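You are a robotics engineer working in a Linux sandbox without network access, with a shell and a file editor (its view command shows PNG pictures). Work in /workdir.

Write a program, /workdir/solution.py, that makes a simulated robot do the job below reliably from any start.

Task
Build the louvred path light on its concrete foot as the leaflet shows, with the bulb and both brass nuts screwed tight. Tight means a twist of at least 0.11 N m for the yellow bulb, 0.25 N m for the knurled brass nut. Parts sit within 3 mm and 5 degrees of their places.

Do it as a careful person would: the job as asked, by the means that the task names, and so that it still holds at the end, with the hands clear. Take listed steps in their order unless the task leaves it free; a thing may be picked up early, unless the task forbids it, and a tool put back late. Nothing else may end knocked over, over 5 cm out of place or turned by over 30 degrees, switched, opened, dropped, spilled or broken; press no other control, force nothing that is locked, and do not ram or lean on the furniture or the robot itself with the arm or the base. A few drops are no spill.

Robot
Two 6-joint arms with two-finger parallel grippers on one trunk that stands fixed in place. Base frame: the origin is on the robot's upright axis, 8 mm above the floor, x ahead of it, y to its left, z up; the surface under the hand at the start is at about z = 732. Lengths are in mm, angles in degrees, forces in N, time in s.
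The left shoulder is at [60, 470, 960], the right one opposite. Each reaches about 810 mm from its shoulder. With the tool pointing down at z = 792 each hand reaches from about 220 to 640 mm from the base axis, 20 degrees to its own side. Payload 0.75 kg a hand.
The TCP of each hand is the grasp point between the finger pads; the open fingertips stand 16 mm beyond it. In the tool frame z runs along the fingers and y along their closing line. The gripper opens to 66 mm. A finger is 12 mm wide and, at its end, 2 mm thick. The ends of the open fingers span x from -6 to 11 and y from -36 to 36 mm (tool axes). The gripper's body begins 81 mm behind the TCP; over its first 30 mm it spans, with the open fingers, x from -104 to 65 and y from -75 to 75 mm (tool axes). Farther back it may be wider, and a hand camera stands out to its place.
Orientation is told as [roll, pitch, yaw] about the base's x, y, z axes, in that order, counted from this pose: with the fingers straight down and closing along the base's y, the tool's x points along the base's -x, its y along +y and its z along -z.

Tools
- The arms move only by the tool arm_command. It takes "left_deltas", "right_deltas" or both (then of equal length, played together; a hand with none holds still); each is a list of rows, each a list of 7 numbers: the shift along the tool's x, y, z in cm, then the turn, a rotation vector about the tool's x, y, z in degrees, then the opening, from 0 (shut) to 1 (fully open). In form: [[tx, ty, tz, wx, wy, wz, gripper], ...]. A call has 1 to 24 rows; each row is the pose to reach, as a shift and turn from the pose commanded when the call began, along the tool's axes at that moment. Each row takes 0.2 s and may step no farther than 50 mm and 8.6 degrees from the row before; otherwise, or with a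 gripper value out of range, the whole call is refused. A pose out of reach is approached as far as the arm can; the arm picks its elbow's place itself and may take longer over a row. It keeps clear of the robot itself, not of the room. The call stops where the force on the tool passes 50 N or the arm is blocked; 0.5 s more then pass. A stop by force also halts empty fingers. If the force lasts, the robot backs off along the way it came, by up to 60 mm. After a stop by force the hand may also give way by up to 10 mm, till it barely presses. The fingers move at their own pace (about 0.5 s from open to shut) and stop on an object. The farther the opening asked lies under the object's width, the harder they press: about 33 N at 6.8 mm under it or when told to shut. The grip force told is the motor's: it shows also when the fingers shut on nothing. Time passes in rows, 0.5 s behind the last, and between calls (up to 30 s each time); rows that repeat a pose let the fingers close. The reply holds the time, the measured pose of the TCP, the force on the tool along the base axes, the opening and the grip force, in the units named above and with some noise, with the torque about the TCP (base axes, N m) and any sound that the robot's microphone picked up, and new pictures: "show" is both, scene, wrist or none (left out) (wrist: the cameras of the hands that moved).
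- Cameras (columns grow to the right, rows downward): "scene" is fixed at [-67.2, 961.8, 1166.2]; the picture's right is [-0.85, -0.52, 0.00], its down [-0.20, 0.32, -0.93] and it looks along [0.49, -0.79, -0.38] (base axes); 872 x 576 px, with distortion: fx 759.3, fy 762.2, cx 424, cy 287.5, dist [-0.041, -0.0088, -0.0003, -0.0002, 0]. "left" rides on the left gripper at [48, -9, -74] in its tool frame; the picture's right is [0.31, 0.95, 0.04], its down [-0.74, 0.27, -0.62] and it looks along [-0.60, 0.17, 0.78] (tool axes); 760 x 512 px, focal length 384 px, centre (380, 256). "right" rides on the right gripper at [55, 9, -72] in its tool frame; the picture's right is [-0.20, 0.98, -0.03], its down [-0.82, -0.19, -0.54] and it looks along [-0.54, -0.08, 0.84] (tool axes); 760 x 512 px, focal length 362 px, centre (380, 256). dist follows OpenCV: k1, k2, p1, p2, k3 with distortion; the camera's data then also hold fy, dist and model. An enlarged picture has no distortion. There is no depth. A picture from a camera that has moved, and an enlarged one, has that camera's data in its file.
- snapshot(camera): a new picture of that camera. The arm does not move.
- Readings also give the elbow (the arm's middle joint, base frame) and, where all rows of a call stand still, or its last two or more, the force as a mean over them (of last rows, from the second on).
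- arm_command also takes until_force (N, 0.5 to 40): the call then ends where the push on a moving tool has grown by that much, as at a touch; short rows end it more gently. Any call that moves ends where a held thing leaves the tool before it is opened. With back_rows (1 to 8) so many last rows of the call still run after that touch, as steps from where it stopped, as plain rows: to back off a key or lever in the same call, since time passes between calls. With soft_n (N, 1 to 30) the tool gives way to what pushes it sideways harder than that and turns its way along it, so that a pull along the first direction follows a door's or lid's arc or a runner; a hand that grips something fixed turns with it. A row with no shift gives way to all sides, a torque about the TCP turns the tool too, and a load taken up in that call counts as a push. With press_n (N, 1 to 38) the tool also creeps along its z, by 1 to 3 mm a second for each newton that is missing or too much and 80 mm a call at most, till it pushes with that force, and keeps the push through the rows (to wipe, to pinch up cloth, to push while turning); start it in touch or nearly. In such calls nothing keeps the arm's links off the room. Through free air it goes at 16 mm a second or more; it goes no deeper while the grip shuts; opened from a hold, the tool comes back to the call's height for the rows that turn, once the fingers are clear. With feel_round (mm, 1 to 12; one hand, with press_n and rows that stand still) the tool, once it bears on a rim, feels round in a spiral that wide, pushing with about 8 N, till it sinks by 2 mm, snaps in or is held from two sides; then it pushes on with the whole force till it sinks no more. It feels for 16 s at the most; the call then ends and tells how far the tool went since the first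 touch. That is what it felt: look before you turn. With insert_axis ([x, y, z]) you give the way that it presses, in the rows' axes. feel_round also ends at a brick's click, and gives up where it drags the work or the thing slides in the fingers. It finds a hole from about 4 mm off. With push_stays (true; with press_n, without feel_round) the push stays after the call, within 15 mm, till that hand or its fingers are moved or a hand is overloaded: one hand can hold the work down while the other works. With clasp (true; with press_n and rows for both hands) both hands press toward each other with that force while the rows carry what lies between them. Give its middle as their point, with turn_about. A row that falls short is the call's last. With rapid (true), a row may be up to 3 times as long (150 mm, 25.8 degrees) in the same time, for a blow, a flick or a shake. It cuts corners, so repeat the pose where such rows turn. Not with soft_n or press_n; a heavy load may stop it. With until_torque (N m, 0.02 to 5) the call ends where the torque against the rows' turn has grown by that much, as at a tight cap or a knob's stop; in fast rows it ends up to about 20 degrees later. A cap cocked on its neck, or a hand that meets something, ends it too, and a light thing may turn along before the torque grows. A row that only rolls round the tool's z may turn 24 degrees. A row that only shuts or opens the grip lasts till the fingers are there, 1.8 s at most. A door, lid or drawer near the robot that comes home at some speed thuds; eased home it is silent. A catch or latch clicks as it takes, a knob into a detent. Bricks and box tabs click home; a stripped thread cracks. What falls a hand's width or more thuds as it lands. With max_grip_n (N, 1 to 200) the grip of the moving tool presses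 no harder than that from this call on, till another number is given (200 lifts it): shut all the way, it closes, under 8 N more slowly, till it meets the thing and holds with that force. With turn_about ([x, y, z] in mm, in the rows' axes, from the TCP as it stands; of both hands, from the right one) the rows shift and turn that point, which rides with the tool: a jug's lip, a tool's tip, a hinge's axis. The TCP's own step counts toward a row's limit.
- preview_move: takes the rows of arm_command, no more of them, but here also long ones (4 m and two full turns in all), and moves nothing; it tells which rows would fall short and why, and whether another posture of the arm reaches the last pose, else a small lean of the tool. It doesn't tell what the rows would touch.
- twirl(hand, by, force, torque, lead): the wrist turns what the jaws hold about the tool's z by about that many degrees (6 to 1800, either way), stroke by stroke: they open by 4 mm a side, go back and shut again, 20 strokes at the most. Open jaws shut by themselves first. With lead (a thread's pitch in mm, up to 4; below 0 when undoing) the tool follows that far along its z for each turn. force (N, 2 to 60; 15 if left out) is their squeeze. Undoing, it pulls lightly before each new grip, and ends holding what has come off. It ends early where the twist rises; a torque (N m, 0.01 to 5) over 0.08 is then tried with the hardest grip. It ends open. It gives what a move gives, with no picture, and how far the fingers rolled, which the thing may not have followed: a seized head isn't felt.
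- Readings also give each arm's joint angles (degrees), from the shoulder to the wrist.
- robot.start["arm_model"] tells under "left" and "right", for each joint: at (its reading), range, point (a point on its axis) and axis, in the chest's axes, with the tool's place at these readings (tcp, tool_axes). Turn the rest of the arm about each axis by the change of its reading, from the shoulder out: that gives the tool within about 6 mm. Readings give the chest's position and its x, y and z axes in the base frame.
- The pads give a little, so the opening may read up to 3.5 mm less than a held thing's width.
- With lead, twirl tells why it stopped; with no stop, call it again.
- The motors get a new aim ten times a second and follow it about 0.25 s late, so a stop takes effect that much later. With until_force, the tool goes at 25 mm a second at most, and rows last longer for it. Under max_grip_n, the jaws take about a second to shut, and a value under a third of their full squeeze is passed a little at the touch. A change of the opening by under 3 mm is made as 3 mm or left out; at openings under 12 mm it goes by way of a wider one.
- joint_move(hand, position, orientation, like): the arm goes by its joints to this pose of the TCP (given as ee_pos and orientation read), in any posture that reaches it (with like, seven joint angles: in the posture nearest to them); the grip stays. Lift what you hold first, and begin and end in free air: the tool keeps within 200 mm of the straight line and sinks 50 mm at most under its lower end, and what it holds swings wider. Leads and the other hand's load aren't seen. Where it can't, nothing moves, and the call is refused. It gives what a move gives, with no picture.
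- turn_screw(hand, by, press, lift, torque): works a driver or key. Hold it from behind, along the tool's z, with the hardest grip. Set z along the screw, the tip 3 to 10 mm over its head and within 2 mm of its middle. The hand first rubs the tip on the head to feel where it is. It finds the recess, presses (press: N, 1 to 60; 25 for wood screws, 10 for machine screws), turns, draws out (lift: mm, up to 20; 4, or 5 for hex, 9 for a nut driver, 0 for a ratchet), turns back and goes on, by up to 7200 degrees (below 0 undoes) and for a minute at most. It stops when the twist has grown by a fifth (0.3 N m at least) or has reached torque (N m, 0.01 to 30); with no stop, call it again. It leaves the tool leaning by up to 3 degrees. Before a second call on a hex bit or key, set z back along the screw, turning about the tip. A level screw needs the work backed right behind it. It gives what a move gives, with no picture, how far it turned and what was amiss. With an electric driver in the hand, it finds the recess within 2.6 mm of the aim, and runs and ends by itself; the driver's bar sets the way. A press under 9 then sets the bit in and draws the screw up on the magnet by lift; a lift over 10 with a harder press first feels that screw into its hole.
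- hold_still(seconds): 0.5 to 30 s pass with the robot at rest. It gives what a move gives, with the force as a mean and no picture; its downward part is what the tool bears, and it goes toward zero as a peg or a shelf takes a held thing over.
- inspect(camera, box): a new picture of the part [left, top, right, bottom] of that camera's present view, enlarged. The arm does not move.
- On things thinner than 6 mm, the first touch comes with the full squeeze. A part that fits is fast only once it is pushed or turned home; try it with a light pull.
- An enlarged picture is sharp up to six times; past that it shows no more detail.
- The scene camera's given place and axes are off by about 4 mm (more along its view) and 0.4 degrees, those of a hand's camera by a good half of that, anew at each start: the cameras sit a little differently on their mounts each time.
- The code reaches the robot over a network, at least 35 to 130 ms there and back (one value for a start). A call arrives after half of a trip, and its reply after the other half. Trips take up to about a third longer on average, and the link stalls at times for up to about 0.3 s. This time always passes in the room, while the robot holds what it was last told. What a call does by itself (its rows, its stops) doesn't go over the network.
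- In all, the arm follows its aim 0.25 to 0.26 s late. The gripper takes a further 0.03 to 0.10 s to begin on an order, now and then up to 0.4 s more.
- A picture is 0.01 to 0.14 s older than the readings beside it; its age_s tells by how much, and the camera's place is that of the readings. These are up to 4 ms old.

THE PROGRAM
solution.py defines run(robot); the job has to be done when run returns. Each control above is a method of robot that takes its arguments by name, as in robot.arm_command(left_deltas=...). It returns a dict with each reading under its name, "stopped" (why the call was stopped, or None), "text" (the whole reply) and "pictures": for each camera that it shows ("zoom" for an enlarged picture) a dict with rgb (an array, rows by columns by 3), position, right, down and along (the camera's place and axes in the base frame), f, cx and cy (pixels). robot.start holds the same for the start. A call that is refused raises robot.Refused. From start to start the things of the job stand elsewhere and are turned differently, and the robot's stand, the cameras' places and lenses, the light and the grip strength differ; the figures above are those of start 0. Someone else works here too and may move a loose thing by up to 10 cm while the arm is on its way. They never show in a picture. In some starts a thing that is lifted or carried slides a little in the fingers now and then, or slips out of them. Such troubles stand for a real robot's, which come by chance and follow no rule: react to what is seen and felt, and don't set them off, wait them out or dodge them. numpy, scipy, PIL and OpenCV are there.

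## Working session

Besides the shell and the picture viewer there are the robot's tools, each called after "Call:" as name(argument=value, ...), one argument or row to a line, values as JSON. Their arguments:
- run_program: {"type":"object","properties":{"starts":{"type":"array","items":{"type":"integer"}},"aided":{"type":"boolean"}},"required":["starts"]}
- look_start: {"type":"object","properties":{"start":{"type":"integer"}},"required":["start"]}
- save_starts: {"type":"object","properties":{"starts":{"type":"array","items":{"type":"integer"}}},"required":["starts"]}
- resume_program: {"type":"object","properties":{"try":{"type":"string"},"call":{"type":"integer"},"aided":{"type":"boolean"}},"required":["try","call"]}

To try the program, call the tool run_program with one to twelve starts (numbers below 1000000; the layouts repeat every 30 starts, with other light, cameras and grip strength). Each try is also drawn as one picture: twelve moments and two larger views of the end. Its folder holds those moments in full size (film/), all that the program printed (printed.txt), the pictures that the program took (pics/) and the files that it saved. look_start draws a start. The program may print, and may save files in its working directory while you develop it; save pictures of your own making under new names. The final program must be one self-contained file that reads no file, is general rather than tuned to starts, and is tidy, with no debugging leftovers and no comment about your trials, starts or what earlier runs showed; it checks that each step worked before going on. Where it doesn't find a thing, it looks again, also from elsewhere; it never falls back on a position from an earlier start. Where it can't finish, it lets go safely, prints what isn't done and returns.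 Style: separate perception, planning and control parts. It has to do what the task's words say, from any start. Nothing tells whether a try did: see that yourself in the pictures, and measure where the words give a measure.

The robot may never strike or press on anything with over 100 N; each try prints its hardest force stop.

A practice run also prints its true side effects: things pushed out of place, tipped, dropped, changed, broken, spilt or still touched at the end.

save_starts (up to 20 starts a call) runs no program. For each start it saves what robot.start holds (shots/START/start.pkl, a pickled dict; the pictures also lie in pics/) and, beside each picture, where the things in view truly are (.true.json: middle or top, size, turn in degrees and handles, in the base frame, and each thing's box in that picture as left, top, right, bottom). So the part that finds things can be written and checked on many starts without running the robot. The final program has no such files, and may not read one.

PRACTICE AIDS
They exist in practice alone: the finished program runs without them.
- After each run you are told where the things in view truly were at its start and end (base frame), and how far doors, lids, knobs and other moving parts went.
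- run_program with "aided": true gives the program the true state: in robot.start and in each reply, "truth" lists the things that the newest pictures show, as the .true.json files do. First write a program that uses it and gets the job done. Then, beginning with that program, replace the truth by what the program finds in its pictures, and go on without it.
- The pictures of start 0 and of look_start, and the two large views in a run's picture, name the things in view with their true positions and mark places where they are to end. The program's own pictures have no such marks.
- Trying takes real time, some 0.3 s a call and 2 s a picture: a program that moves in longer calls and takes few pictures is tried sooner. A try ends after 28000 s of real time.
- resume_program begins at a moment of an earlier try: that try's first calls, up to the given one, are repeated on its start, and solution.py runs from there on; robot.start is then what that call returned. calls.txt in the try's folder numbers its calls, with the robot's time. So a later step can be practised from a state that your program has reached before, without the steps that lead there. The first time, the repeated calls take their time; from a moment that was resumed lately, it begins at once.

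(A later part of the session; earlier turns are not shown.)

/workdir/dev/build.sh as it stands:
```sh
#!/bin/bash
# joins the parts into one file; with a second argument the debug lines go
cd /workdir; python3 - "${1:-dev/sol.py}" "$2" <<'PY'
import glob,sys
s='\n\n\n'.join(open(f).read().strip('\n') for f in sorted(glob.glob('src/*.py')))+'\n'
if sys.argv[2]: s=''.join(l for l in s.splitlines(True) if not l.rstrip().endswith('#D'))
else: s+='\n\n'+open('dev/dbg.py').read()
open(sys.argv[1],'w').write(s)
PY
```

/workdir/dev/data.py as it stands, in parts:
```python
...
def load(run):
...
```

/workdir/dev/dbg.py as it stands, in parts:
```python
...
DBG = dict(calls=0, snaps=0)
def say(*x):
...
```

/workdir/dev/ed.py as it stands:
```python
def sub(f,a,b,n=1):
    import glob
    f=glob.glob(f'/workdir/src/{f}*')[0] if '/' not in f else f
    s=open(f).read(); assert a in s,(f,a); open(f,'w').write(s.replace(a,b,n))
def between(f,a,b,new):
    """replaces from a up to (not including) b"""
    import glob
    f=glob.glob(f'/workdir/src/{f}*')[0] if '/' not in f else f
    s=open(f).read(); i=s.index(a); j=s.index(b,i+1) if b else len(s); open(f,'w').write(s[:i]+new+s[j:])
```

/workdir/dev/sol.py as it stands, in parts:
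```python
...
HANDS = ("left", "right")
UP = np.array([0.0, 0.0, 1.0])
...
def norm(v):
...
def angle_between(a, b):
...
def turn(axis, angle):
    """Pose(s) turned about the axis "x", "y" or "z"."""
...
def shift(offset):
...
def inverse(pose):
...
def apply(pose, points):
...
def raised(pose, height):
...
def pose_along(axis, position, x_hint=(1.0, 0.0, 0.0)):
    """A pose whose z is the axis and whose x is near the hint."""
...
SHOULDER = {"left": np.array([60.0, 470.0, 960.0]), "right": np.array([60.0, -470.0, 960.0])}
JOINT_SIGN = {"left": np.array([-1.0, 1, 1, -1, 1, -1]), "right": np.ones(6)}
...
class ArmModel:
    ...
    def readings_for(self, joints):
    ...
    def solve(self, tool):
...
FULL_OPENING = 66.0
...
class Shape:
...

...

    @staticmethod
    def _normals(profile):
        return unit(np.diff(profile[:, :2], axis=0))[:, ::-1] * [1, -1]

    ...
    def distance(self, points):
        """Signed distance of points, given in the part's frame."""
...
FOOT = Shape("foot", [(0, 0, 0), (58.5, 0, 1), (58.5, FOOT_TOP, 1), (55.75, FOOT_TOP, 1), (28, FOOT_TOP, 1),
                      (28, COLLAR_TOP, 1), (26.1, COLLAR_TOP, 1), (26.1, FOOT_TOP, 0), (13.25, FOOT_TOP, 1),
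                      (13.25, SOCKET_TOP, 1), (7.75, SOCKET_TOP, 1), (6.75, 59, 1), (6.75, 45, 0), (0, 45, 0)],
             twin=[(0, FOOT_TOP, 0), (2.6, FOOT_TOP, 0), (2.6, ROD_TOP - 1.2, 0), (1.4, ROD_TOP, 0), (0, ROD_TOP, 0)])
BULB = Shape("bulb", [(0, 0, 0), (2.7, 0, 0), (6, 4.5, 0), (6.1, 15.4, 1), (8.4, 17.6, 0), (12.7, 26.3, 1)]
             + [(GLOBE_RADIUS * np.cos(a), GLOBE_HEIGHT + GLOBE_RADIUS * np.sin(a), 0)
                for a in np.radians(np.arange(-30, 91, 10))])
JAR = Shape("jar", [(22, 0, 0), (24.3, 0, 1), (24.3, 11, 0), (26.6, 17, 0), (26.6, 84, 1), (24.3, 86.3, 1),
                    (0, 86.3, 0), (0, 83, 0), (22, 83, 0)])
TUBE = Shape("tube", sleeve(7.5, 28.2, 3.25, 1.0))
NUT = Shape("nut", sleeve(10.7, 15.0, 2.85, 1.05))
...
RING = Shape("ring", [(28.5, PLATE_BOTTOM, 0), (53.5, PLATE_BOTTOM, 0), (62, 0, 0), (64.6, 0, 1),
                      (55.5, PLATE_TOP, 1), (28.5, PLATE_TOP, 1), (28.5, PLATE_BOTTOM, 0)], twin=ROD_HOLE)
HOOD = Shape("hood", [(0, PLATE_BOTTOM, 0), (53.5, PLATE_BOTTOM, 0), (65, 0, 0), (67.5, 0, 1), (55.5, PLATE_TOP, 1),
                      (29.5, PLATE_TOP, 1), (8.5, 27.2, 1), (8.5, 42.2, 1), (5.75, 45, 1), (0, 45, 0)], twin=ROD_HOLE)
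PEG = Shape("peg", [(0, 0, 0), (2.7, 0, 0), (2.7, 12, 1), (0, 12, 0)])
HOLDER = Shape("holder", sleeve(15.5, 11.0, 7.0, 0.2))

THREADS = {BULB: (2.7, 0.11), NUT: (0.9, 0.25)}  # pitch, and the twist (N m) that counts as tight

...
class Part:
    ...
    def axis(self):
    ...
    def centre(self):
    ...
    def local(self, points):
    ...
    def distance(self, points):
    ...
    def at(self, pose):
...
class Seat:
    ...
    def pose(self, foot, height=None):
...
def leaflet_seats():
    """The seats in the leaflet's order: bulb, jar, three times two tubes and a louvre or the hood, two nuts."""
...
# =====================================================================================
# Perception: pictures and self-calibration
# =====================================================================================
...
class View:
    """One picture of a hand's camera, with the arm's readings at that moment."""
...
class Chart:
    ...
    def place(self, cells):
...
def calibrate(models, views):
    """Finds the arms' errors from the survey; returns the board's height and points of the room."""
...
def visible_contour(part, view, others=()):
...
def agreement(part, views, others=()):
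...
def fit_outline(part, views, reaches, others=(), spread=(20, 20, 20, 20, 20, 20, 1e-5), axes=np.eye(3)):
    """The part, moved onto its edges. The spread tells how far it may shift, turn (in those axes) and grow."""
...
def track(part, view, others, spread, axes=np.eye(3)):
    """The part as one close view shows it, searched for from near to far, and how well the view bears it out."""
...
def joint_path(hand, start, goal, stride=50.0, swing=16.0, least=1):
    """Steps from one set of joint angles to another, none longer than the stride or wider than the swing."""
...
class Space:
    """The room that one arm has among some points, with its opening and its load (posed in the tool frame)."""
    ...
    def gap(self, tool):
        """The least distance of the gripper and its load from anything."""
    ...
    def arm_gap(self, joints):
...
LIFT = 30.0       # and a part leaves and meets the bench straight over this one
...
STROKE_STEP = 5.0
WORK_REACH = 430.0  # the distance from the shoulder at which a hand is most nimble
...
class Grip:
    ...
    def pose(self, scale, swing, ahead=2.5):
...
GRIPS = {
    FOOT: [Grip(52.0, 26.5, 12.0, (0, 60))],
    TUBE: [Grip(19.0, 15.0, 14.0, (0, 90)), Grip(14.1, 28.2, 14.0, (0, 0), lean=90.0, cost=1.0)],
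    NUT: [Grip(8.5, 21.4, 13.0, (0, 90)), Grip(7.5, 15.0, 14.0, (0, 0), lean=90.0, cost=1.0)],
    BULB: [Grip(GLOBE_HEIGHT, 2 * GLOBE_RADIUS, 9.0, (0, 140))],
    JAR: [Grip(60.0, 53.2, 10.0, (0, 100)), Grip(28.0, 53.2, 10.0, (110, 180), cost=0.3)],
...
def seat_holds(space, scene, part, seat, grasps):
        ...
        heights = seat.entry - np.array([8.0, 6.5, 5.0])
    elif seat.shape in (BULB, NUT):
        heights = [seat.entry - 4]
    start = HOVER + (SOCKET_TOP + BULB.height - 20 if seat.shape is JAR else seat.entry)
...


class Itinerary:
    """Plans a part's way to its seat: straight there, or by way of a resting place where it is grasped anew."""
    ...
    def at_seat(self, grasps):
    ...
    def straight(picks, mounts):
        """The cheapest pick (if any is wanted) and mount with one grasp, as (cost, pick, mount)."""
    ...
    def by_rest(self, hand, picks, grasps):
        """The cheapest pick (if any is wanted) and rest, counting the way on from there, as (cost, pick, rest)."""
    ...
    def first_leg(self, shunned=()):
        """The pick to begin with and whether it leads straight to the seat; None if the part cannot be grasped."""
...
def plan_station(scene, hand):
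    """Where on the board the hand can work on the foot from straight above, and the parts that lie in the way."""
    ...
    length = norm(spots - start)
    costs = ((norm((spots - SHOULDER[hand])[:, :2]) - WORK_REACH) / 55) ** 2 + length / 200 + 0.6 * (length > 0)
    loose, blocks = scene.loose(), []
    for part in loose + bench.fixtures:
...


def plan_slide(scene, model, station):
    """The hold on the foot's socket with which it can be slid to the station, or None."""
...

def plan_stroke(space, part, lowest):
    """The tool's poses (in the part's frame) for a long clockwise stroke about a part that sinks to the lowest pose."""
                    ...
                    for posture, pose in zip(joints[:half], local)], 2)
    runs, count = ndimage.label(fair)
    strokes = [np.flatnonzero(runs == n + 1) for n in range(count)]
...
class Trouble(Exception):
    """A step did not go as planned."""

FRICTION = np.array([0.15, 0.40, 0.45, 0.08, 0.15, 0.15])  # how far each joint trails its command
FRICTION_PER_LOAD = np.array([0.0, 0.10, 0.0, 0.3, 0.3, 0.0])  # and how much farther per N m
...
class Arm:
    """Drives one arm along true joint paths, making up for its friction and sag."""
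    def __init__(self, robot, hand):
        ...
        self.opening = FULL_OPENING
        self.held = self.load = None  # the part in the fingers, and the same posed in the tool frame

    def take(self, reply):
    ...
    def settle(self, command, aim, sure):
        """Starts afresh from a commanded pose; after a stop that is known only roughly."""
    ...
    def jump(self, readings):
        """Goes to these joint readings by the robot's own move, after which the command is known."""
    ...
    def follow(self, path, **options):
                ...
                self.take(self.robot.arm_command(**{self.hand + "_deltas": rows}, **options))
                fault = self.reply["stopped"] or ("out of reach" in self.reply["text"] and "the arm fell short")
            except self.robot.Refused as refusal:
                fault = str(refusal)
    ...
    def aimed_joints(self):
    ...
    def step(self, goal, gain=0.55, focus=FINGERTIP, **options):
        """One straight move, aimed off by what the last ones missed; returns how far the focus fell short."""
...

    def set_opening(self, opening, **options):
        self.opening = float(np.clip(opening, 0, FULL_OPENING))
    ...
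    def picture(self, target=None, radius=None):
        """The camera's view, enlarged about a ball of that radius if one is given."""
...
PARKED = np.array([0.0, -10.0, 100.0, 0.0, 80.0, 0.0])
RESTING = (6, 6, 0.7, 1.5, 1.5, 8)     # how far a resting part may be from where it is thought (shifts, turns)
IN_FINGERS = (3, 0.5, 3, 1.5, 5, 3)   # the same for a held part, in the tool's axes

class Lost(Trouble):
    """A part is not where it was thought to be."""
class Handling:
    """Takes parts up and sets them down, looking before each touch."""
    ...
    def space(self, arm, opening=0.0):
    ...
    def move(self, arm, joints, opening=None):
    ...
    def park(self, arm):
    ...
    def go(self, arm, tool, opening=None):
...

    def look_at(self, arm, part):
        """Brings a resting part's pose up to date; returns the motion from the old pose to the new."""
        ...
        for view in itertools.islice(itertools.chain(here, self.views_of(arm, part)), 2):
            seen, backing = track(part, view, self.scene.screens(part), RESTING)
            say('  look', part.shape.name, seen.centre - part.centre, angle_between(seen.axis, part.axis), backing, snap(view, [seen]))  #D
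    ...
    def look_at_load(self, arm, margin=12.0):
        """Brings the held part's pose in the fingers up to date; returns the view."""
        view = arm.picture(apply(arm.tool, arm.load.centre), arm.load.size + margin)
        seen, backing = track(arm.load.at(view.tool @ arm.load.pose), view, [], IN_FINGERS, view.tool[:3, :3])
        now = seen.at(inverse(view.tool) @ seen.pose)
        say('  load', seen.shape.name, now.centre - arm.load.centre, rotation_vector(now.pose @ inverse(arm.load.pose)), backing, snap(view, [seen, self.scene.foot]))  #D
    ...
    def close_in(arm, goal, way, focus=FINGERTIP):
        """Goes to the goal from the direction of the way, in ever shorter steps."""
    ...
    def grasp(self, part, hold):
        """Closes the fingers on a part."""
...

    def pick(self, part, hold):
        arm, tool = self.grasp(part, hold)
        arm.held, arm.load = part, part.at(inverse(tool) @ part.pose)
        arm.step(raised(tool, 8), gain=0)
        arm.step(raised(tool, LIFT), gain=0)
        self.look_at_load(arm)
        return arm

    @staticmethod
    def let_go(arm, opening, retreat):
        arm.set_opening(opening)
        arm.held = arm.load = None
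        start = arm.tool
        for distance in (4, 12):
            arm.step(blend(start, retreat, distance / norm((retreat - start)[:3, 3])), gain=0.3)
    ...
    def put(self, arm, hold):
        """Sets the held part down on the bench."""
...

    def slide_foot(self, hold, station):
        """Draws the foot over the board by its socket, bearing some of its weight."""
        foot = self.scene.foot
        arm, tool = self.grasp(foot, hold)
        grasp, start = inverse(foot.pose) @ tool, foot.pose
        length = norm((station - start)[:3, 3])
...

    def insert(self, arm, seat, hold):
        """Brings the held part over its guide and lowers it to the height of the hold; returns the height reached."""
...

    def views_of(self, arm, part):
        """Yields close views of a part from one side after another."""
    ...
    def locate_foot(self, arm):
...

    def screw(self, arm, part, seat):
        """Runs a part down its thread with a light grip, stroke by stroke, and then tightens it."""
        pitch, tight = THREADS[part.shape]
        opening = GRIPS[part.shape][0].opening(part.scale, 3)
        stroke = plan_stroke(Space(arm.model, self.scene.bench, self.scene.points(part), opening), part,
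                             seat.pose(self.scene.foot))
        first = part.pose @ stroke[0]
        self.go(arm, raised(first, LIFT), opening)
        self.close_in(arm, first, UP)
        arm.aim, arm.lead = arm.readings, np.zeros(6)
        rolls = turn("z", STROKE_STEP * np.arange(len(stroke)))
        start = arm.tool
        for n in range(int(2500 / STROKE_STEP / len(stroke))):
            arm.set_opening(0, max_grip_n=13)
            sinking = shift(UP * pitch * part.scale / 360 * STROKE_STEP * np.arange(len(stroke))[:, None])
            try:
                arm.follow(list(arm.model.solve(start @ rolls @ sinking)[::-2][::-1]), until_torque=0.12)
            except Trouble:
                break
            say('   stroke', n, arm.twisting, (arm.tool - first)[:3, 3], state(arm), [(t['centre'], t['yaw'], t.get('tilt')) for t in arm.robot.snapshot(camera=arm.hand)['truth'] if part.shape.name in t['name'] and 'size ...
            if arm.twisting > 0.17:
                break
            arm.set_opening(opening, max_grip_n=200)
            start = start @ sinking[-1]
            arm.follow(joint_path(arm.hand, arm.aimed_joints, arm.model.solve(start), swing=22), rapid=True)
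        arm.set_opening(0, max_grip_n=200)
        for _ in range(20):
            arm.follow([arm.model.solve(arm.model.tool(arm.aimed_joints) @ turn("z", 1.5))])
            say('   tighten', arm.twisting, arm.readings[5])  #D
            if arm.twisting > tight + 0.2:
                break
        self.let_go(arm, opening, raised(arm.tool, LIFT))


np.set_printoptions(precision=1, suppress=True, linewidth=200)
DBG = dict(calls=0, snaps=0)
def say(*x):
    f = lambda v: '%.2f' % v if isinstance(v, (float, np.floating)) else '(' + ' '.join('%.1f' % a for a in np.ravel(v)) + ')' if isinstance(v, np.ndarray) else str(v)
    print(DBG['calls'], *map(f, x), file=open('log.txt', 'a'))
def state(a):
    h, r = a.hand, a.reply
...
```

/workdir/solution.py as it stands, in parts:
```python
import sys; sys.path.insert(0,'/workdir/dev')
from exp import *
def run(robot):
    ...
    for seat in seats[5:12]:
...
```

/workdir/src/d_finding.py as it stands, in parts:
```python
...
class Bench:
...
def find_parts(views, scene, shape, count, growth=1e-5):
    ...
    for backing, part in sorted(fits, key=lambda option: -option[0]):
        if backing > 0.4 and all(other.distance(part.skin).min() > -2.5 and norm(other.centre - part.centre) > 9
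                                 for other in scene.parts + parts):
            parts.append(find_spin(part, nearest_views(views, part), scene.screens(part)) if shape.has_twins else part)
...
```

```bash
cd /workdir && export OMP_NUM_THREADS=1 OPENBLAS_NUM_THREADS=1 && cat > src/i_job.py <<'E'
# =====================================================================================
# The job
# =====================================================================================

WORKER = "left"   # the hand that mounts; the other one hands things on by way of the board
PATIENCE = 9      # setbacks that one step of the leaflet may take

# Postures from which the hands' cameras see the whole bench from many sides, with every joint varied.
SURVEY = {
    "left": [(-22, -20, 121, 27, 68, 103), (0, 7, 105, 31, 52, 59), (16, -9, 126, -24, 19, 31),
             (8, -5, 116, -15, 93, -8), (2, -25, 121, 10, 86, -10), (-1, 23, 86, 46, 88, -27),
             (3, 3, 109, -25, 48, -45), (-5, 31, 54, -14, 116, -101), (-6, -18, 125, -25, 54, -113),
             (27, -23, 127, -28, 65, -90), (-2, 5, 97, 15, 54, -134), (30, 13, 95, 27, 59, -95),
             (52, 28, 66, 9, 106, 49), (64, -5, 114, -24, 51, 125), (43, 37, 46, -16, 88, 116),
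             (36, 26, 69, -15, 71, 49)],
    "right": [(44, 29, 58, 0, 68, 130), (52, 8, 102, 24, 50, 26), (43, 7, 107, -10, 21, 14),
              (68, 37, 51, -14, 108, -19), (21, 37, 61, 48, 90, -16), (41, 38, 48, 6, 69, -74),
              (48, 35, 52, -12, 74, -103), (37, 9, 102, -31, 52, -100), (50, -24, 135, -24, 56, -2),
              (24, -7, 122, 33, 51, -56), (7, -22, 131, 23, 57, -76), (8, -24, 126, 11, 75, -82),
              (11, 11, 94, 22, 54, -141), (1, 38, 48, 14, 115, -119), (9, 27, 68, 4, 105, 139),
              (20, 0, 100, 0, 70, 30)],
}


def survey(robot, arms):
    """Takes both arms through the survey's postures; returns their views."""
    views = []
    for goals in np.array([SURVEY[hand] for hand in HANDS], float).swapaxes(0, 1):
        moves = list(zip(arms.values(), goals))
        count = max(len(joint_path(arm.hand, arm.aimed_joints, goal, 55, 18)) for arm, goal in moves)
        rows = {arm.hand + "_deltas": arm.rows(joint_path(arm.hand, arm.aimed_joints, goal, 55, 18, count) + [goal] * 2)
                for arm, goal in moves}
        reply = robot.arm_command(**rows, rapid=True, show="wrist")
        for arm, goal in moves:
            arm.take(reply)
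            views.append(View(reply["pictures"][arm.hand], arm.model, arm.width))
            DBG.setdefault('log', []).append(dict(h=arm.hand, r={k: v for k, v in reply.items() if k not in ('pictures', 'text')}, pic=reply['pictures'][arm.hand]))  #D
            if fault_of(reply):
                arm.jump(arm.readings)
    dump_survey()  #D
    return views


def first_look(robot, arms):
    """Calibrates the arms, and finds the bench and the parts."""
    for arm in arms.values():
        arm.jump(np.array(SURVEY[arm.hand][0], float))
    views = survey(robot, arms)
    height, room = calibrate({hand: arm.model for hand, arm in arms.items()}, views)
    for arm in arms.values():
        arm.aim = arm.readings
    scene = Scene(Bench(views, height, room, 1.025), [])
    for shape in (HOOD, RING, FOOT):
        scene.parts += find_parts(views, scene, shape, KIT[shape], growth=0.03)
    scene = Scene(Bench(views, height, room, float(np.median([part.scale for part in scene.parts] or 1.025))), [])
    take_stock(views, scene)
    return scene


class Job:
    """Follows the leaflet, checks each step, and starts a step afresh from what it sees when that goes wrong."""

    def __init__(self, robot, arms, scene):
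        self.robot, self.arms, self.scene = robot, arms, scene
        self.worker = arms[WORKER]
        self.models = {hand: arm.model for hand, arm in arms.items()}
        self.hands = Handling(arms, scene)
        self.to_do = leaflet_seats()
        self.foot_ready, self.stale, self.wants_rest = False, False, False
        self.tried = []  # the picks of this step so far

    def build(self):
        while self.to_do:
            mark(self)  #D
            seat, setbacks = self.to_do[0], 0
            self.tried = []
            while seat in self.to_do:
                try:
                    self.advance(seat)
                except Trouble as trouble:
                    say('TROUBLE', trouble)  #D
                    self.stale |= isinstance(trouble, Lost)
                    setbacks += 1
                    if setbacks > PATIENCE or len(self.tried) > 2 * PATIENCE:
                        raise

    def advance(self, seat):
        """Does the next thing that this seat calls for."""
        carrier = next((arm for arm in self.arms.values() if arm.held), None)
        placed = next((part for part, where in self.scene.mounted.items() if where == seat), None)
        if carrier:
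            self.deliver(carrier, seat)
        elif self.stale:
            self.look_again(seat)
        elif not self.foot_ready:
            self.prepare_foot()
        elif placed is None:
            self.take_one([part for part in self.scene.loose() if part.shape is seat.shape], seat)
        else:
            self.finish(placed, seat)

    def look_again(self, seat):
        for arm in self.arms.values():
            self.hands.park(arm)
        for arm in self.arms.values():
            self.hands.move(arm, np.array(SURVEY[arm.hand][0], float), FULL_OPENING)
        take_stock(survey(self.robot, self.arms), self.scene, seat)
        self.stale = self.foot_ready = False

    def prepare_foot(self):
        """Slides a foot that stands tilted or far off to where the hand can turn things on it."""
        scene = self.scene
        if not any(part.shape is FOOT for part in scene.parts):
            raise Lost("the foot is not to be seen")
        scene.station, in_the_way = plan_station(scene, WORKER)
        say('station', (scene.station - scene.foot.pose)[:3, 3], [part.shape.name for part in in_the_way])  #D
        if in_the_way:
            self.take_one(in_the_way, None)
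        elif norm((scene.station - scene.foot.pose)[:3, 3]) > 1:
            self.hands.slide_foot(self.worker, scene.station)
        else:
            self.hands.locate_foot(self.worker)
            self.foot_ready = True

    def itinerary(self, part, seat):
        return Itinerary(self.scene, self.models, WORKER, part, seat)

    def take_one(self, parts, seat):
        """Picks up the handiest of these parts or, if all are hemmed in, one of their neighbours."""
        if not parts:
            raise Lost(f"no {seat.shape.name} is to be seen")
        options = []
        for part in sorted(parts, key=lambda part: norm(part.centre - self.scene.foot.centre)):
            options.append((*self.itinerary(part, seat).first_leg(self.tried), part))
            if np.isfinite(options[-1][0]):
                break
        cost, pick, direct, part = options[-1]
        for neighbour in self.scene.loose() if pick is None else ():
            if neighbour not in parts and min(neighbour.distance(other.skin).min() for other in parts) < 45:
                options.append((*self.itinerary(neighbour, None).first_leg(self.tried), neighbour))
                cost, pick, direct, part = min(options, key=lambda option: option[0])
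        say('take', part.shape.name, part.centre, cost, pick and pick.hand, direct)  #D
        if pick is None:
            raise Lost(f"the {part.shape.name} cannot be grasped")
        self.tried.append(pick)
        self.wants_rest = not direct
        self.hands.pick(part, pick)

    def deliver(self, arm, seat):
        """Brings the held part to its seat or, if it is to be grasped anew, to a resting place."""
        part = arm.held
        self.hands.check_grip(arm)
        itinerary = self.itinerary(part, seat if part.shape is seat.shape and self.foot_ready else None)
        grasps = [(arm.grip, inverse(arm.load.pose))]
        mount = None if self.wants_rest else itinerary.straight(None, itinerary.at_seat(grasps))[2]
        if mount:
            self.wants_rest = not self.hands.mount(arm, seat, mount)
            if self.wants_rest:
                self.foot_ready = False
                raise Trouble(f"the {part.shape.name} did not go onto its seat")
        else:
            self.hands.put(arm, itinerary.by_rest(arm.hand, None, grasps)[2] or self.tried[-1])

    def finish(self, part, seat):
        """Tightens a part that screws, and checks that it sits where it should."""
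        if seat.shape in THREADS:
            self.hands.screw(self.worker, part, seat)
            self.hands.locate_foot(self.worker)
        if not self.hands.check_seat(self.worker, part, seat, seat.height):
            raise Trouble(f"the {part.shape.name} does not sit right")
        self.to_do.remove(seat)

    def withdraw(self):
        """Sets down what is still held and takes the hands clear."""
        for arm in self.arms.values():
            try:
                self.wants_rest = True
                if arm.held:
                    self.deliver(arm, self.to_do[0])
                self.hands.park(arm)
            except Trouble as trouble:
                print(f"The {arm.hand} hand stays where it is: {trouble}.")


def run(robot):
    robot = Counted(robot)  #D
    if RESUME: return resumed(robot)  #D
    arms = {hand: Arm(robot, hand) for hand in HANDS}
    work(Job(robot, arms, first_look(robot, arms)))


def work(job):
    try:
        job.build()
        print("The path light is built; the bulb and both nuts are tight.")
    except Trouble as trouble:
        print(f"Stopped because {trouble}. Not done: {', '.join(seat.shape.name for seat in job.to_do)}.")
    job.withdraw()
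E
python3 - <<'E'
import sys; sys.path.insert(0,'/workdir/dev')
from ed import *
open('src/d_finding.py','a').write('''

def take_stock(views, scene, seat=None):
    """Drops the parts that are no longer where they were, and looks for all that are missing, also at this seat."""
    def still_there(part):
        near, others = nearest_views(views, part), scene.screens(part)
        seen = fit_outline(part, near, (2, 1.4, 1), others, (2, 2, 1, 3, 3, 5, 1e-5))
        say('   still', part.shape.name, seen.centre - part.centre, agreement(seen, near, others))  #D
        return agreement(seen, near, others) > FAIR_AGREEMENT

    for part in scene.loose() + [part for part in scene.parts if part.shape is FOOT and not scene.mounted]:
        if not still_there(part):
            scene.parts.remove(part)
    if scene.mounted and seat not in scene.mounted.values():
        fallen = Part(seat.shape, seat.pose(scene.foot), scene.bench.scale)
        if still_there(fallen):
            scene.parts.append(fallen)
            scene.mounted[fallen] = seat
    for shape, count in KIT.items():
        missing = count - sum(part.shape is shape for part in scene.parts)
        if missing > 0:
            scene.parts += find_parts(views, scene, shape, missing)
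            say('found', shape.name, *[f'{p.centre.round()}{p.axis[2]:.1f}:{a:.2f}' for a, p in sorted(DBG['found'], key=lambda f: -f[0])[:missing + 1]])  #D
''')
sub('d_finding','backing > 0.4 and all(other.distance(part.skin).min() > -2.5 and norm(other.centre - part.centre) > 9\n                                 for','backing > FAIR_AGREEMENT and all(other.distance(part.skin).min() > -2.5 and norm(other.centre - part.centre) > 9\n                                            for')
sub('d_finding','KIT = {','FAIR_AGREEMENT = 0.4\nKIT = {')
sub('f_grasps','''    costs = ((norm((spots - SHOULDER[hand])[:, :2]) - WORK_REACH) / 55) ** 2 + length / 200 + 0.6 * (length > 0)
''','''    reach = norm((spots - SHOULDER[hand])[:, :2]) - WORK_REACH
    costs = (reach / 55) ** 2 + np.maximum(reach - 75, 0) / 4 + length / 200 + (length > 0) * (99 if scene.mounted else 1)
''')
sub('g_control','''                fault = self.reply["stopped"] or ("out of reach" in self.reply["text"] and "the arm fell short")
''','''                fault = fault_of(self.reply)
''')
sub('g_control','''FRICTION = ''','''def fault_of(reply):
    return reply["stopped"] or ("out of reach" in reply["text"] and "the arm fell short")


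FRICTION = ''')
sub('g_control','self.held = self.load = None  # the part in the fingers, and the same posed in the tool frame','self.held = self.load = self.grip = None  # the part in the fingers, the same in the tool frame, its grip')
sub('a_shapes','THREADS = {BULB: (2.7, 0.11), NUT: (0.9, 0.25)}  # pitch, and the twist (N m) that counts as tight','THREADS = {BULB: (8.0, 0.11), NUT: (5.0, 0.25)}  # the length to run down, and the twist (N m) that counts as tight')
between('h_handling','    def pick(self','    @staticmethod\n    def let_go','''    def pick(self, part, hold):
        arm, tool = self.grasp(part, hold)
        arm.held, arm.load, arm.grip = part, part.at(inverse(tool) @ part.pose), hold.grip
        arm.step(raised(tool, 8), gain=0)
        arm.step(raised(tool, LIFT), gain=0)
        self.look_at_load(arm)

    def check_grip(self, arm):
        """Opens a hand whose load has slipped out."""
        if abs(arm.width - arm.load.scale * arm.grip.width) > max(6, 0.2 * arm.grip.width):
            name, arm.held, arm.load = arm.load.shape.name, None, None
            raise Lost(f"the {name} slipped out")

''')
sub('h_handling','''        view = arm.picture(apply(arm.tool, arm.load.centre), arm.load.size + margin)
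''','''        self.check_grip(arm)
        view = arm.picture(apply(arm.tool, arm.load.centre), arm.load.size + margin)
''')
sub('h_handling','''    def slide_foot(self, hold, station):
        """Draws the foot over the board by its socket, bearing some of its weight."""
        foot = self.scene.foot
        arm, tool = self.grasp(foot, hold)
''','''    def slide_foot(self, arm, station):
        """Draws the foot over the board by its socket, bearing some of its weight."""
        foot, hold = self.scene.foot, plan_slide(self.scene, arm.model, station)
        if hold is None:
            raise Lost("the foot cannot be grasped")
        _, tool = self.grasp(foot, hold)
''')
between('h_handling','    def insert(self','    def views_of','''    def mount(self, arm, seat, hold):
        """Brings the held part over its guide, lowers it and lets go; if it catches, lifts it again and gives False."""
        part, foot = arm.held, self.scene.foot
        self.go(arm, hold.before)
        arm.load = planned = part.at(inverse(hold.tool) @ hold.pose)
        top, end = foot.local(apply(hold.before, arm.load.pose[:3, 3]))[2], foot.local(hold.pose[:3, 3])[2]

        def lower(height, gain=0.55):
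            miss = arm.step(seat.pose(foot, height) @ inverse(arm.load.pose), gain, arm.load.pose[:3, 3])
            say('   at', round(height, 1), miss, arm.reply[arm.hand + '_contact_force'][2])  #D
            return height - miss @ foot.axis / foot.scale

        self.look_at_load(arm, 30)
        if norm(arm.load.skin - planned.skin).max() > 4:
            raise Trouble(f"the {part.shape.name} slid in the fingers")
        for height in [*np.arange(top - 8, seat.entry + 16, -15), seat.entry + 13, seat.entry + 8]:
            lower(height)
        self.look_at_load(arm)
        for height in [seat.entry + 4, seat.entry + 1, *np.arange(seat.entry - 2, end + 1, -3)[:3],
                       *np.arange(seat.entry - 18, end + 4, -14), end - 1]:
            reached = lower(height, np.array([0.45, 0.45, 0.25]))
            if reached > height + 6:
                break
        say('  reached', reached, end)  #D
        if reached > end + 4:
            arm.step(raised(arm.tool, 5), gain=0)
            arm.step(hold.before)
            return False
        self.scene.mounted[part] = seat
        part.pose = seat.pose(foot, reached if part.shape in THREADS else seat.height)
        self.let_go(arm, hold.opening, shift((hold.before - hold.tool)[:3, 3]) @ arm.tool)
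        return True

    def check_seat(self, arm, part, seat, height):
        """Whether a mounted part is seen at that height of its seat; one that is off its guide counts as loose."""
        foot = self.scene.foot
        part.pose = seat.pose(foot, height)
        del self.scene.mounted[part]
        self.look_at(arm, part, ON_SEAT)
        offset = apply(inverse(seat.pose(foot, height)), part.pose[:3, 3])
        say('  seat', part.shape.name, offset, angle_between(part.axis, foot.axis))  #D
        if norm(offset[:2]) > 4.5:
            raise Trouble(f"the {part.shape.name} is beside its seat")
        self.scene.mounted[part] = seat
        return abs(offset[2]) < 2.8 and angle_between(part.axis, foot.axis) < 4.5

''')
sub('h_handling','def look_at(self, arm, part):','def look_at(self, arm, part, spread=RESTING):')
sub('h_handling','self.scene.screens(part), RESTING)','self.scene.screens(part), spread)')
sub('h_handling','IN_FINGERS =','ON_SEAT = (0.8, 0.8, 4, 3, 3, 1)\nIN_FINGERS =')
between('h_handling','    def screw(self',None,'''    def screw(self, arm, part, seat):
        """Runs a part down its thread with a light grip, stroke by stroke, and then tightens it."""
        foot, (_, tight) = self.scene.foot, THREADS[part.shape]
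        self.check_seat(arm, part, seat, foot.local(part.pose[:3, 3])[2])
        part.pose = pose_along(foot.axis, part.pose[:3, 3])
        opening = GRIPS[part.shape][0].opening(part.scale, 3)
        stroke = plan_stroke(Space(arm.model, self.scene.bench, self.scene.points(part), opening), part, seat.pose(foot))
        if len(stroke) < 5:
            raise Trouble(f"there is no room to turn the {part.shape.name}")
        self.go(arm, raised(part.pose @ stroke[0], LIFT), opening)
        self.close_in(arm, raised(part.pose @ stroke[0], -1), UP)
        arm.settle(arm.command, arm.model.readings_for(arm.model.solve(raised(arm.tool, -1.5))), arm.sure)
        start, sweep = arm.aimed_joints, STROKE_STEP * (len(stroke) - 1)
        try:
            self.run_down(arm, start, sweep, opening)
            self.tighten(arm, start, sweep, opening, tight + 0.2)
        finally:
            self.let_go(arm, opening, raised(arm.tool, LIFT))
            part.pose = seat.pose(foot)

    @staticmethod
    def regrip(arm, start, opening, force):
        arm.set_opening(opening, max_grip_n=200)
        arm.follow(joint_path(arm.hand, arm.aimed_joints, start, swing=22), rapid=True)
        arm.set_opening(0, max_grip_n=force)

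    def run_down(self, arm, start, sweep, opening):
        """Turns until the twist rises."""
        for n in range(int(3000 / sweep)):
            self.regrip(arm, start, opening, LIGHT_GRIP)
            try:
                arm.roll(sweep, 9.0, until_torque=0.12)
            except Trouble:
                return
            say('   stroke', n, arm.twisting, (arm.tool - arm.model.tool(start))[:3, 3], arm.width)  #D
            if arm.twisting > 0.15:
                return
        raise Trouble("the thread does not take")

    def tighten(self, arm, start, sweep, opening, torque):
        """Turns on by small steps with the full grip until the wrist bears that torque."""
        arm.set_opening(0, max_grip_n=200)
        for _ in range(60):
            if abs(arm.aimed_joints[5] - start[5]) > sweep:
                self.regrip(arm, start, opening, 200)
            arm.roll(1.5 if arm.twisting > 0.12 else 3.0, 3.0)
            say('   tighten', arm.twisting, arm.readings[5])  #D
            if arm.twisting > torque:
                return
        raise Trouble("the thread does not come tight")
''')
sub('h_handling','''        arm.set_opening(opening)
        arm.held''','''        arm.set_opening(opening, max_grip_n=200)
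        arm.held''')
sub('h_handling','RESTING =','LIGHT_GRIP = 13.0\nRESTING =')
sub('g_control','''    def set_opening(''','''    def roll(self, angle, step, **options):
        """Turns the wrist clockwise."""
        angles = np.linspace(0, angle, int(np.ceil(angle / step)) + 1)[1:, None]
        self.follow(list(self.aimed_joints + angles * JOINT_SIGN[self.hand] * np.eye(6)[5]), **options)

    def set_opening(''')
sub('f_grasps','''    elif seat.shape in (BULB, NUT):
        heights = [seat.entry - 4]''','''    elif seat.shape in THREADS:
        heights = [seat.height + THREADS[seat.shape][0] - 1]''')
E
cat >> dev/dbg.py <<'E'
import pickle, glob, sys, types
class Counted:
    def __init__(s, r): s.r = r
    def __getattr__(s, n):
        f = getattr(s.r, n)
        if n in ('start', 'Refused'): return f
        def g(**k):
            r = f(**k); DBG['calls'] += 1; return r
        return g
def dump_survey():
    import os
    pickle.dump(({}, DBG.pop('log')), open('log.pkl' if not os.path.exists('log.pkl') else 'log%d.pkl' % DBG['calls'], 'wb'))
def mark(job):
    class P(pickle.Pickler):
        def persistent_id(s, o): return o.name if isinstance(o, Shape) else 'robot' if isinstance(o, Counted) else None
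    P(open('state%d.pkl' % DBG['calls'], 'wb')).dump(job); say('MARK', job.to_do[0].shape.name, 't', job.worker.reply['clock'])
def load_state(run, call, robot=None):
    SH = {s.name: s for s in (FOOT, JAR, RING, HOOD, TUBE, NUT, BULB, PEG, HOLDER)}
    class U(pickle.Unpickler):
        def persistent_load(s, n): return SH.get(n, robot)
    return U(open(glob.glob(f'/workdir/runs/{run}*/state{call}.pkl')[0], 'rb')).load()
RESUME = None
def resumed(robot):
    DBG['calls'] = RESUME[1]; work(load_state(*RESUME, robot))
E
dev/build.sh; cat > dev/use <<'E'
#!/bin/bash
# builds, and points solution.py at the debug build; optional: run and call to resume
cd /workdir; dev/build.sh; python3 -c "import sys; sys.path.insert(0,'dev'); import sol" || exit
{ echo "import sys; sys.path.insert(0,'/workdir/dev')"; echo "import sol"; [ -n "$1" ] && echo "sol.RESUME=('$1',$2)"; echo "def run(robot): sol.run(robot)"; } > solution.py
E
chmod +x dev/use; dev/use; df -h /workdir | tail -1; du -sh runs
```

```text
/dev/vda        252G  3.0G   79G   4% /
1.4G	runs
```

Call:
run_program(
  starts=[0,1],
)

```text
start 0: the program ran to its end; ended at 509 s after 360 calls; force stops 0; side effects: none; picture: runs/027_start0/film.png
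truly, at the start (base frame, mm): concrete lamp foot middle [466.0, 209.0, 812.0], turned -68.0 degrees; tinted lamp jar middle [572.0, 343.0, 787.0], turned 89.0 degrees; white spacer tube middle [524.0, -131.0, 747.0], turned -49.0 degrees; white spacer tube middle [566.0, 219.0, 758.0], turned -27.0 degrees; green louvre ring middle [298.0, 431.0, 752.0], turned -2.0 degrees; white spacer tube middle [341.0, 102.0, 758.0], turned -134.0 degrees; white spacer tube middle [360.0, 54.0, 758.0], turned 115.0 degrees; green louvre ring middle [500.0, 567.0, 749.0], turned -6.0 degrees; white spacer tube middle [613.0, 250.0, 747.0], turned 73.0 degrees; white spacer tube middle [555.0, -96.0, 758.0], turned 148.0 degrees; black lamp hood middle [566.0, 0.0, 766.0], turned -92.0 degrees; yellow bulb middle [522.0, 313.0, 761.0], turned -98.0 degrees; knurled brass nut middle [518.0, -101.0, 751.0], turned -166.0 degrees; knurled brass nut middle [433.0, -56.0, 751.0], turned 138.0 degrees; path light board middle [455.0, 213.0, 744.0], turned -82.0 degrees
truly, at the end (base frame, mm): concrete lamp foot middle [421.0, 235.0, 812.0], turned -79.0 degrees; tinted lamp jar middle [421.0, 235.0, 824.0], turned 2.0 degrees; white spacer tube middle [524.0, -131.0, 747.0], turned -49.0 degrees; white spacer tube middle [566.0, 219.0, 758.0], turned -27.0 degrees; green louvre ring middle [298.0, 430.0, 752.0], turned -2.0 degrees; white spacer tube middle [341.0, 102.0, 758.0], turned -134.0 degrees; white spacer tube middle [360.0, 54.0, 758.0], turned 115.0 degrees; green louvre ring middle [501.0, 567.0, 749.0], turned -6.0 degrees; white spacer tube middle [613.0, 250.0, 747.0], turned 73.0 degrees; white spacer tube middle [555.0, -96.0, 758.0], turned 148.0 degrees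; black lamp hood middle [566.0, 0.0, 766.0], turned -92.0 degrees; yellow bulb middle [421.0, 235.0, 816.0], turned 15.0 degrees; knurled brass nut middle [518.0, -101.0, 751.0], turned -166.0 degrees; knurled brass nut middle [433.0, -56.0, 751.0], turned 138.0 degrees; path light board middle [455.0, 213.0, 744.0], turned -82.0 degrees; black lamp holder middle [528.0, 745.0, 761.0], turned -114.0 degrees
Stopped because the jar does not sit right. Not done: jar, tube, tube, ring, tube, tube, ring, tube, tube, hood, nut, nut.

start 1: the program ran to its end; ended at 138 s after 85 calls; force stops 0; side effects: none; picture: runs/027_start1/film.png
truly, at the start (base frame, mm): concrete lamp foot middle [520.0, 225.0, 820.0], turned -86.0 degrees; tinted lamp jar middle [585.0, 323.0, 793.0], turned 17.0 degrees; white spacer tube middle [658.0, 154.0, 763.0], turned -37.0 degrees; white spacer tube middle [350.0, 280.0, 763.0], turned 147.0 degrees; green louvre ring middle [346.0, 454.0, 757.0], turned -66.0 degrees; white spacer tube middle [578.0, -115.0, 763.0], turned 126.0 degrees; white spacer tube middle [436.0, -97.0, 763.0], turned -39.0 degrees; green louvre ring middle [545.0, 486.0, 757.0], turned -27.0 degrees; white spacer tube middle [420.0, -149.0, 763.0], turned -47.0 degrees; white spacer tube middle [541.0, 130.0, 763.0], turned -154.0 degrees; black lamp hood middle [593.0, 5.0, 772.0], turned -18.0 degrees; yellow bulb middle [415.0, 327.0, 766.0], turned 122.0 degrees; knurled brass nut middle [386.0, 103.0, 756.0], turned 163.0 degrees; knurled brass nut middle [488.0, -57.0, 756.0], turned 96.0 degrees; path light board middle [500.0, 203.0, 749.0], turned -82.0 degrees
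truly, at the end (base frame, mm): concrete lamp foot middle [426.0, 210.0, 820.0], turned -84.0 degrees; tinted lamp jar middle [585.0, 323.0, 793.0], turned 17.0 degrees; white spacer tube middle [658.0, 154.0, 763.0], turned -37.0 degrees; white spacer tube middle [578.0, -115.0, 763.0], turned 126.0 degrees; white spacer tube middle [436.0, -97.0, 763.0], turned -39.0 degrees; green louvre ring middle [545.0, 486.0, 757.0], turned -27.0 degrees; white spacer tube middle [420.0, -149.0, 763.0], turned -47.0 degrees; white spacer tube middle [541.0, 130.0, 763.0], turned -154.0 degrees; black lamp hood middle [593.0, 5.0, 772.0], turned -18.0 degrees; yellow bulb middle [426.0, 210.0, 830.0], turned 115.0 degrees; knurled brass nut middle [386.0, 103.0, 756.0], turned 163.0 degrees; knurled brass nut middle [488.0, -57.0, 756.0], turned 96.0 degrees; path light board middle [500.0, 203.0, 749.0], turned -82.0 degrees; black lamp holder middle [587.0, 737.0, 766.0], turned -104.0 degrees
Stopped because there is no room to turn the bulb. Not done: bulb, jar, tube, tube, ring, tube, tube, ring, tube, tube, hood, nut, nut.
```

```bash
cd /workdir && dev/lg runs/027_start0 | grep -v ' at \|grasped\|found\|closed\|stroke' | cut -c1-150| head -64; dev/lg runs/027_start1 | grep -v ' at \|grasped\|found\|closed' | cut -c1-150| head -22 | tail -14
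```

```text
18 MARK bulb t 40.20
18 station (0.0 0.0 0.0) []
23 foot (-0.2 0.2 -0.1) (0.1 0.0 0.2) 0.81 0.76 ['#1', '#2']
23 take jar (582.0 343.7 787.1) 1.95 left False
25 look jar (0.6 -0.4 0.1) 0.23 0.70 #3
34 load jar (-0.8 0.1 -2.1) (-0.5 -0.1 0.3) 0.71 #4
36 load jar (0.1 -0.1 -0.0) (0.3 0.0 -0.2) 0.68 #5
47 look jar (-0.2 -0.1 0.0) 0.45 0.71 #6
47 take bulb (532.5 313.8 760.9) 2.51 left True
49 look bulb (-0.2 0.1 0.0) 0.20 0.10 #7
51 look bulb (-2.6 -1.4 0.0) 10.08 0.09 #8
51 TROUBLE the bulb is not where it was
70 still hood (0.1 0.1 0.3) 0.69
70 still ring (-0.1 -0.1 0.1) 0.85
70 still ring (0.2 -0.1 -0.1) 0.75
70 still bulb (-0.4 0.1 0.0) -0.06
70 still jar (0.0 -0.1 0.2) 0.50
70 still nut (0.0 -0.1 0.2) 0.79
70 still nut (0.1 0.1 -0.0) 0.71
70 still tube (0.1 0.0 -0.2) 0.83
70 still tube (0.0 0.1 -0.0) 0.78
70 still tube (0.0 0.1 0.1) 0.81
70 still tube (0.2 0.0 0.1) 0.79
70 still tube (0.0 0.0 -0.1) 0.82
70 still tube (0.0 -0.2 0.1) 0.77
70 still foot (0.3 -0.2 0.2) 0.79
70 station (-45.1 27.2 0.1) []
73 look foot (0.4 0.0 0.4) 0.08 0.84 #9
92 look foot (-0.4 -0.1 0.1) 0.08 0.82 #10
92 station (0.0 0.0 0.0) []
96 foot (-0.1 -0.0 -0.3) (0.1 0.0 -0.0) 0.81 0.79 ['#11', '#12']
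96 take bulb (513.9 315.2 760.8) 3.02 left True
98 look bulb (0.0 0.3 0.7) 0.54 0.81 #13
107 load bulb (0.4 -0.1 -0.1) (-0.0 -0.2 -0.3) 0.76 #14
109 load bulb (0.1 -0.1 -0.2) (0.1 0.1 0.7) 0.74 #15
112 load bulb (-0.0 -0.1 0.0) (0.1 0.1 0.4) 0.74 #16
117 reached 52.34 52.00
122 look bulb (-0.5 -0.3 -0.3) 1.37 0.83 #17
122 seat bulb (0.0 0.0 -0.3) 1.37
306 tighten 0.24 -8.29
310 tighten 0.37 11.12
318 foot (1.4 -1.5 0.0) (0.1 -0.1 -11.0) 0.78 0.79 ['#18', '#19']
319 look bulb (-0.4 -0.2 1.3) 0.52 0.83 #20
319 seat bulb (0.4 -0.4 1.3) 0.52
319 MARK jar t 470.50
319 take jar (461.3 404.7 786.9) 0.25 left True
321 look jar (-0.1 -0.2 0.4) 0.20 0.67 #21
330 load jar (-0.5 0.1 -0.6) (-0.1 -0.7 -0.0) 0.67 #22
332 load jar (0.1 0.1 -0.2) (0.2 0.1 0.0) 0.72 #23
339 load jar (0.1 0.0 -0.0) (-0.1 -0.3 -0.0) 0.72 #24
345 reached 38.38 37.50
350 look jar (-0.3 -0.0 -4.0) 1.56 0.77 #25
350 seat jar (-1.1 -0.7 -4.0) 1.56
350 TROUBLE the jar does not sit right
351 look jar (-0.2 -0.0 -4.1) 1.60 0.77 #26
351 seat jar (-1.1 -0.7 -4.1) 1.60
351 TROUBLE the jar does not sit right
352 look jar (-0.4 -0.0 -4.1) 1.67 0.77 #27
352 seat jar (-1.2 -0.9 -4.1) 1.67
352 TROUBLE the jar does not sit right
353 look jar (-0.4 -0.0 -4.0) 1.67 0.77 #28
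353 seat jar (-1.2 -1.0 -4.0) 1.67
353 TROUBLE the jar does not sit right
354 look jar (-0.2 -0.0 -4.1) 1.58 0.76 #29
59 load bulb (0.6 -0.1 -0.5) (0.1 -0.0 -0.4) 0.83 #6
61 load bulb (-0.1 0.1 0.4) (-0.0 0.1 0.3) 0.64 #7
64 load bulb (0.1 -0.0 -0.1) (0.0 -0.1 -0.1) 0.56 #8
69 reached 52.11 52.00
75 look bulb (0.7 0.5 0.5) 0.32 0.76 #9
75 seat bulb (0.3 -0.6 0.5) 0.32
75 TROUBLE there is no room to turn the bulb
76 look bulb (0.7 0.5 0.1) 0.37 0.74 #10
76 seat bulb (0.3 -0.5 0.1) 0.37
76 TROUBLE there is no room to turn the bulb
77 look bulb (0.7 0.5 0.0) 0.40 0.73 #11
77 seat bulb (0.3 -0.6 0.0) 0.40
77 TROUBLE there is no room to turn the bulb
78 look bulb (0.7 0.5 -0.1) 0.31 0.73 #12
```

```bash
cd /workdir && dev/lg runs/027_start0 | grep 'stroke\|!!' | sed -n '1p;2p;10p;20p;30p;40p;44,50p'; cd dev; cat > t.py <<'E'
from data import *
import sol
for run in ('027_start0','027_start1'):
    J=load_state(run,18); S=J.scene; f=S.foot; f.pose=plan_station(S,'left')[0]; seat=J.to_do[0]; p=[p for p in S.parts if p.shape is BULB][0]; p.pose=seat.pose(f,53)
    sp=Space(J.worker.model,S.bench,f.skin,GRIPS[BULB][0].opening(p.scale,3))
    print(p.scale,np.array([sp.gap(seat.pose(f)@turn('z',a)@GRIPS[BULB][0].pose(p.scale,0,0)) for a in range(-60,61,10)]))
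E
python3 t.py; ./sn 027_0 23 24 25; cp m.png a.png; ./sn 027_1 6 7 8; python3 -c "
import cv2,numpy as np; cv2.imwrite('m.png',cv2.resize(np.hstack([cv2.imread('a.png'),cv2.imread('m.png')]),None,fx=.8,fy=.8))"
```

```text
132 stroke 0 0.04 (0.0 0.0 0.6) 32.40
136 stroke 1 0.02 (0.1 -0.2 0.6) 32.40
168 stroke 9 0.10 (0.2 -0.5 1.2) 32.40
208 stroke 19 0.06 (0.3 -0.2 1.6) 32.40
248 stroke 29 0.05 (1.1 -1.1 2.3) 32.80
288 stroke 39 0.07 (1.2 -1.4 2.9) 32.60
304 stroke 43 0.19 (0.9 -1.1 3.4) 32.80
0.9988004038390998 [-5.69 -0.99  3.46  7.42 11.89 14.37 14.37 14.37 11.89  7.42  3.46 -0.99 -5.69]
1.0367426940466642 [-6.36 -1.24  3.78  7.9  12.29 12.29 12.29 12.29 12.29  7.9   3.78 -1.24 -6.36]
```

View /workdir/dev/m.png

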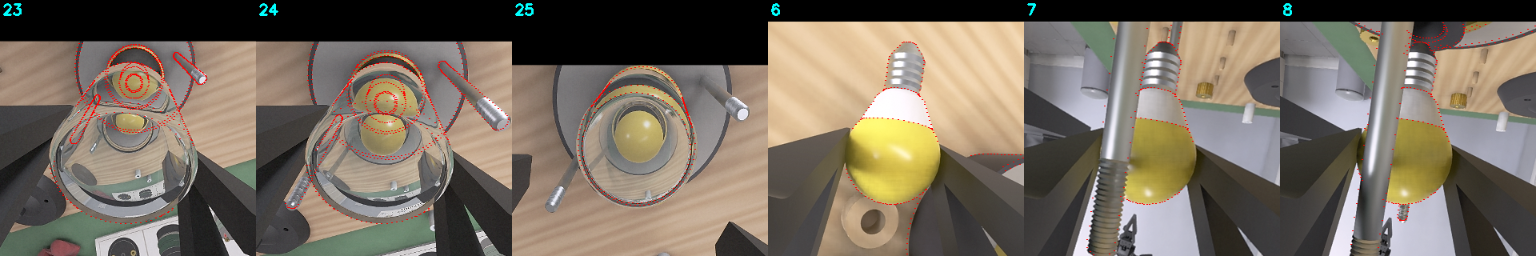

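```bash
cd /workdir && python3 - <<'E'
import sys; sys.path.insert(0,'/workdir/dev')
from ed import *
sub('h_handling','return abs(offset[2]) < 2.8 and','return offset[2] < 2.8 and')
sub('h_handling','''        part.pose = pose_along(foot.axis, part.pose[:3, 3])
''','''        middle = seat.pose(foot, seat.height + 2.5)
''')
sub('h_handling','part, seat.pose(foot))\n        if len','part.at(seat.pose(foot)))\n        if len')
sub('h_handling','''raised(part.pose @ stroke[0], LIFT), opening)
        self.close_in(arm, raised(part.pose @ stroke[0], -1), UP)''','''raised(middle @ stroke[0], APPROACH), opening)
        self.close_in(arm, middle @ stroke[0], UP)''')
between('f_grasps','def plan_stroke(','    runs, count','''def plan_stroke(space, part):
    """The tool's poses (in the part's frame) for a long clockwise stroke about the part's axis."""
    local = turn("z", np.arange(360, -360, -STROKE_STEP)) @ GRIPS[part.shape][0].pose(part.scale, 0, 0)
    joints = space.model.solve(part.pose @ local)
    fair = np.tile([abs(posture[5]) < 145 and space.arm_gap(posture) > 2.5 for posture in np.split(joints, 2)[0]], 2)
''')
sub('h_handling','''        seen, backing = track(arm.load.at(view.tool @ arm.load.pose), view, [], IN_FINGERS, view.tool[:3, :3])
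''','''        arm.held.pose = view.tool @ arm.load.pose
        seen, backing = track(arm.held, view, self.scene.screens(arm.held), IN_FINGERS, view.tool[:3, :3])
''')
between('h_handling','''        for _ in range(60):''','''        raise Trouble("the thread does not come tight")''','''        twists = [0.0] * 8
        for _ in range(50):
            if abs(arm.aimed_joints[5] - start[5]) > sweep:
                self.regrip(arm, start, opening, 200)
            arm.roll(1.5 if twists[-1] > 0.12 else 3.0, 3.0)
            twists.append(arm.twisting - WRIST_FRICTION)
            earlier, lately = np.mean(twists[-8:-4]), np.mean(twists[-4:])
            if twists[-1] > tight + 0.15 or tight + 0.04 < lately < earlier + 0.015:
                say('  tight', *twists[8:])  #D
                return
        say('  not tight', *twists[8:])  #D
''')
sub('h_handling','opening, torque):\n        """Turns on by small steps with the full grip until the wrist bears that torque."""','opening, tight):\n        """Turns on by small steps with the full grip until the twist is well above what counts as tight."""')
sub('h_handling','opening, tight + 0.2)','opening, tight)')
sub('h_handling','LIGHT_GRIP = 13.0\n','LIGHT_GRIP = 13.0\nWRIST_FRICTION = 0.05\n')
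sub('h_handling','''        self.look_at_load(arm, 30)
''','''        view = self.look_at_load(arm, 60)
        say('  lamp', *[f'{p.shape.name}:{agreement(p, [view], self.scene.screens(p)):.2f}/{len(visible_contour(p, view, self.scene.screens(p))[0])}' for p in [foot, *self.scene.mounted] if p.shape.has_twins or p.shape is JAR])  #D
''')
E
dev/use
```

```text
(no output)
```

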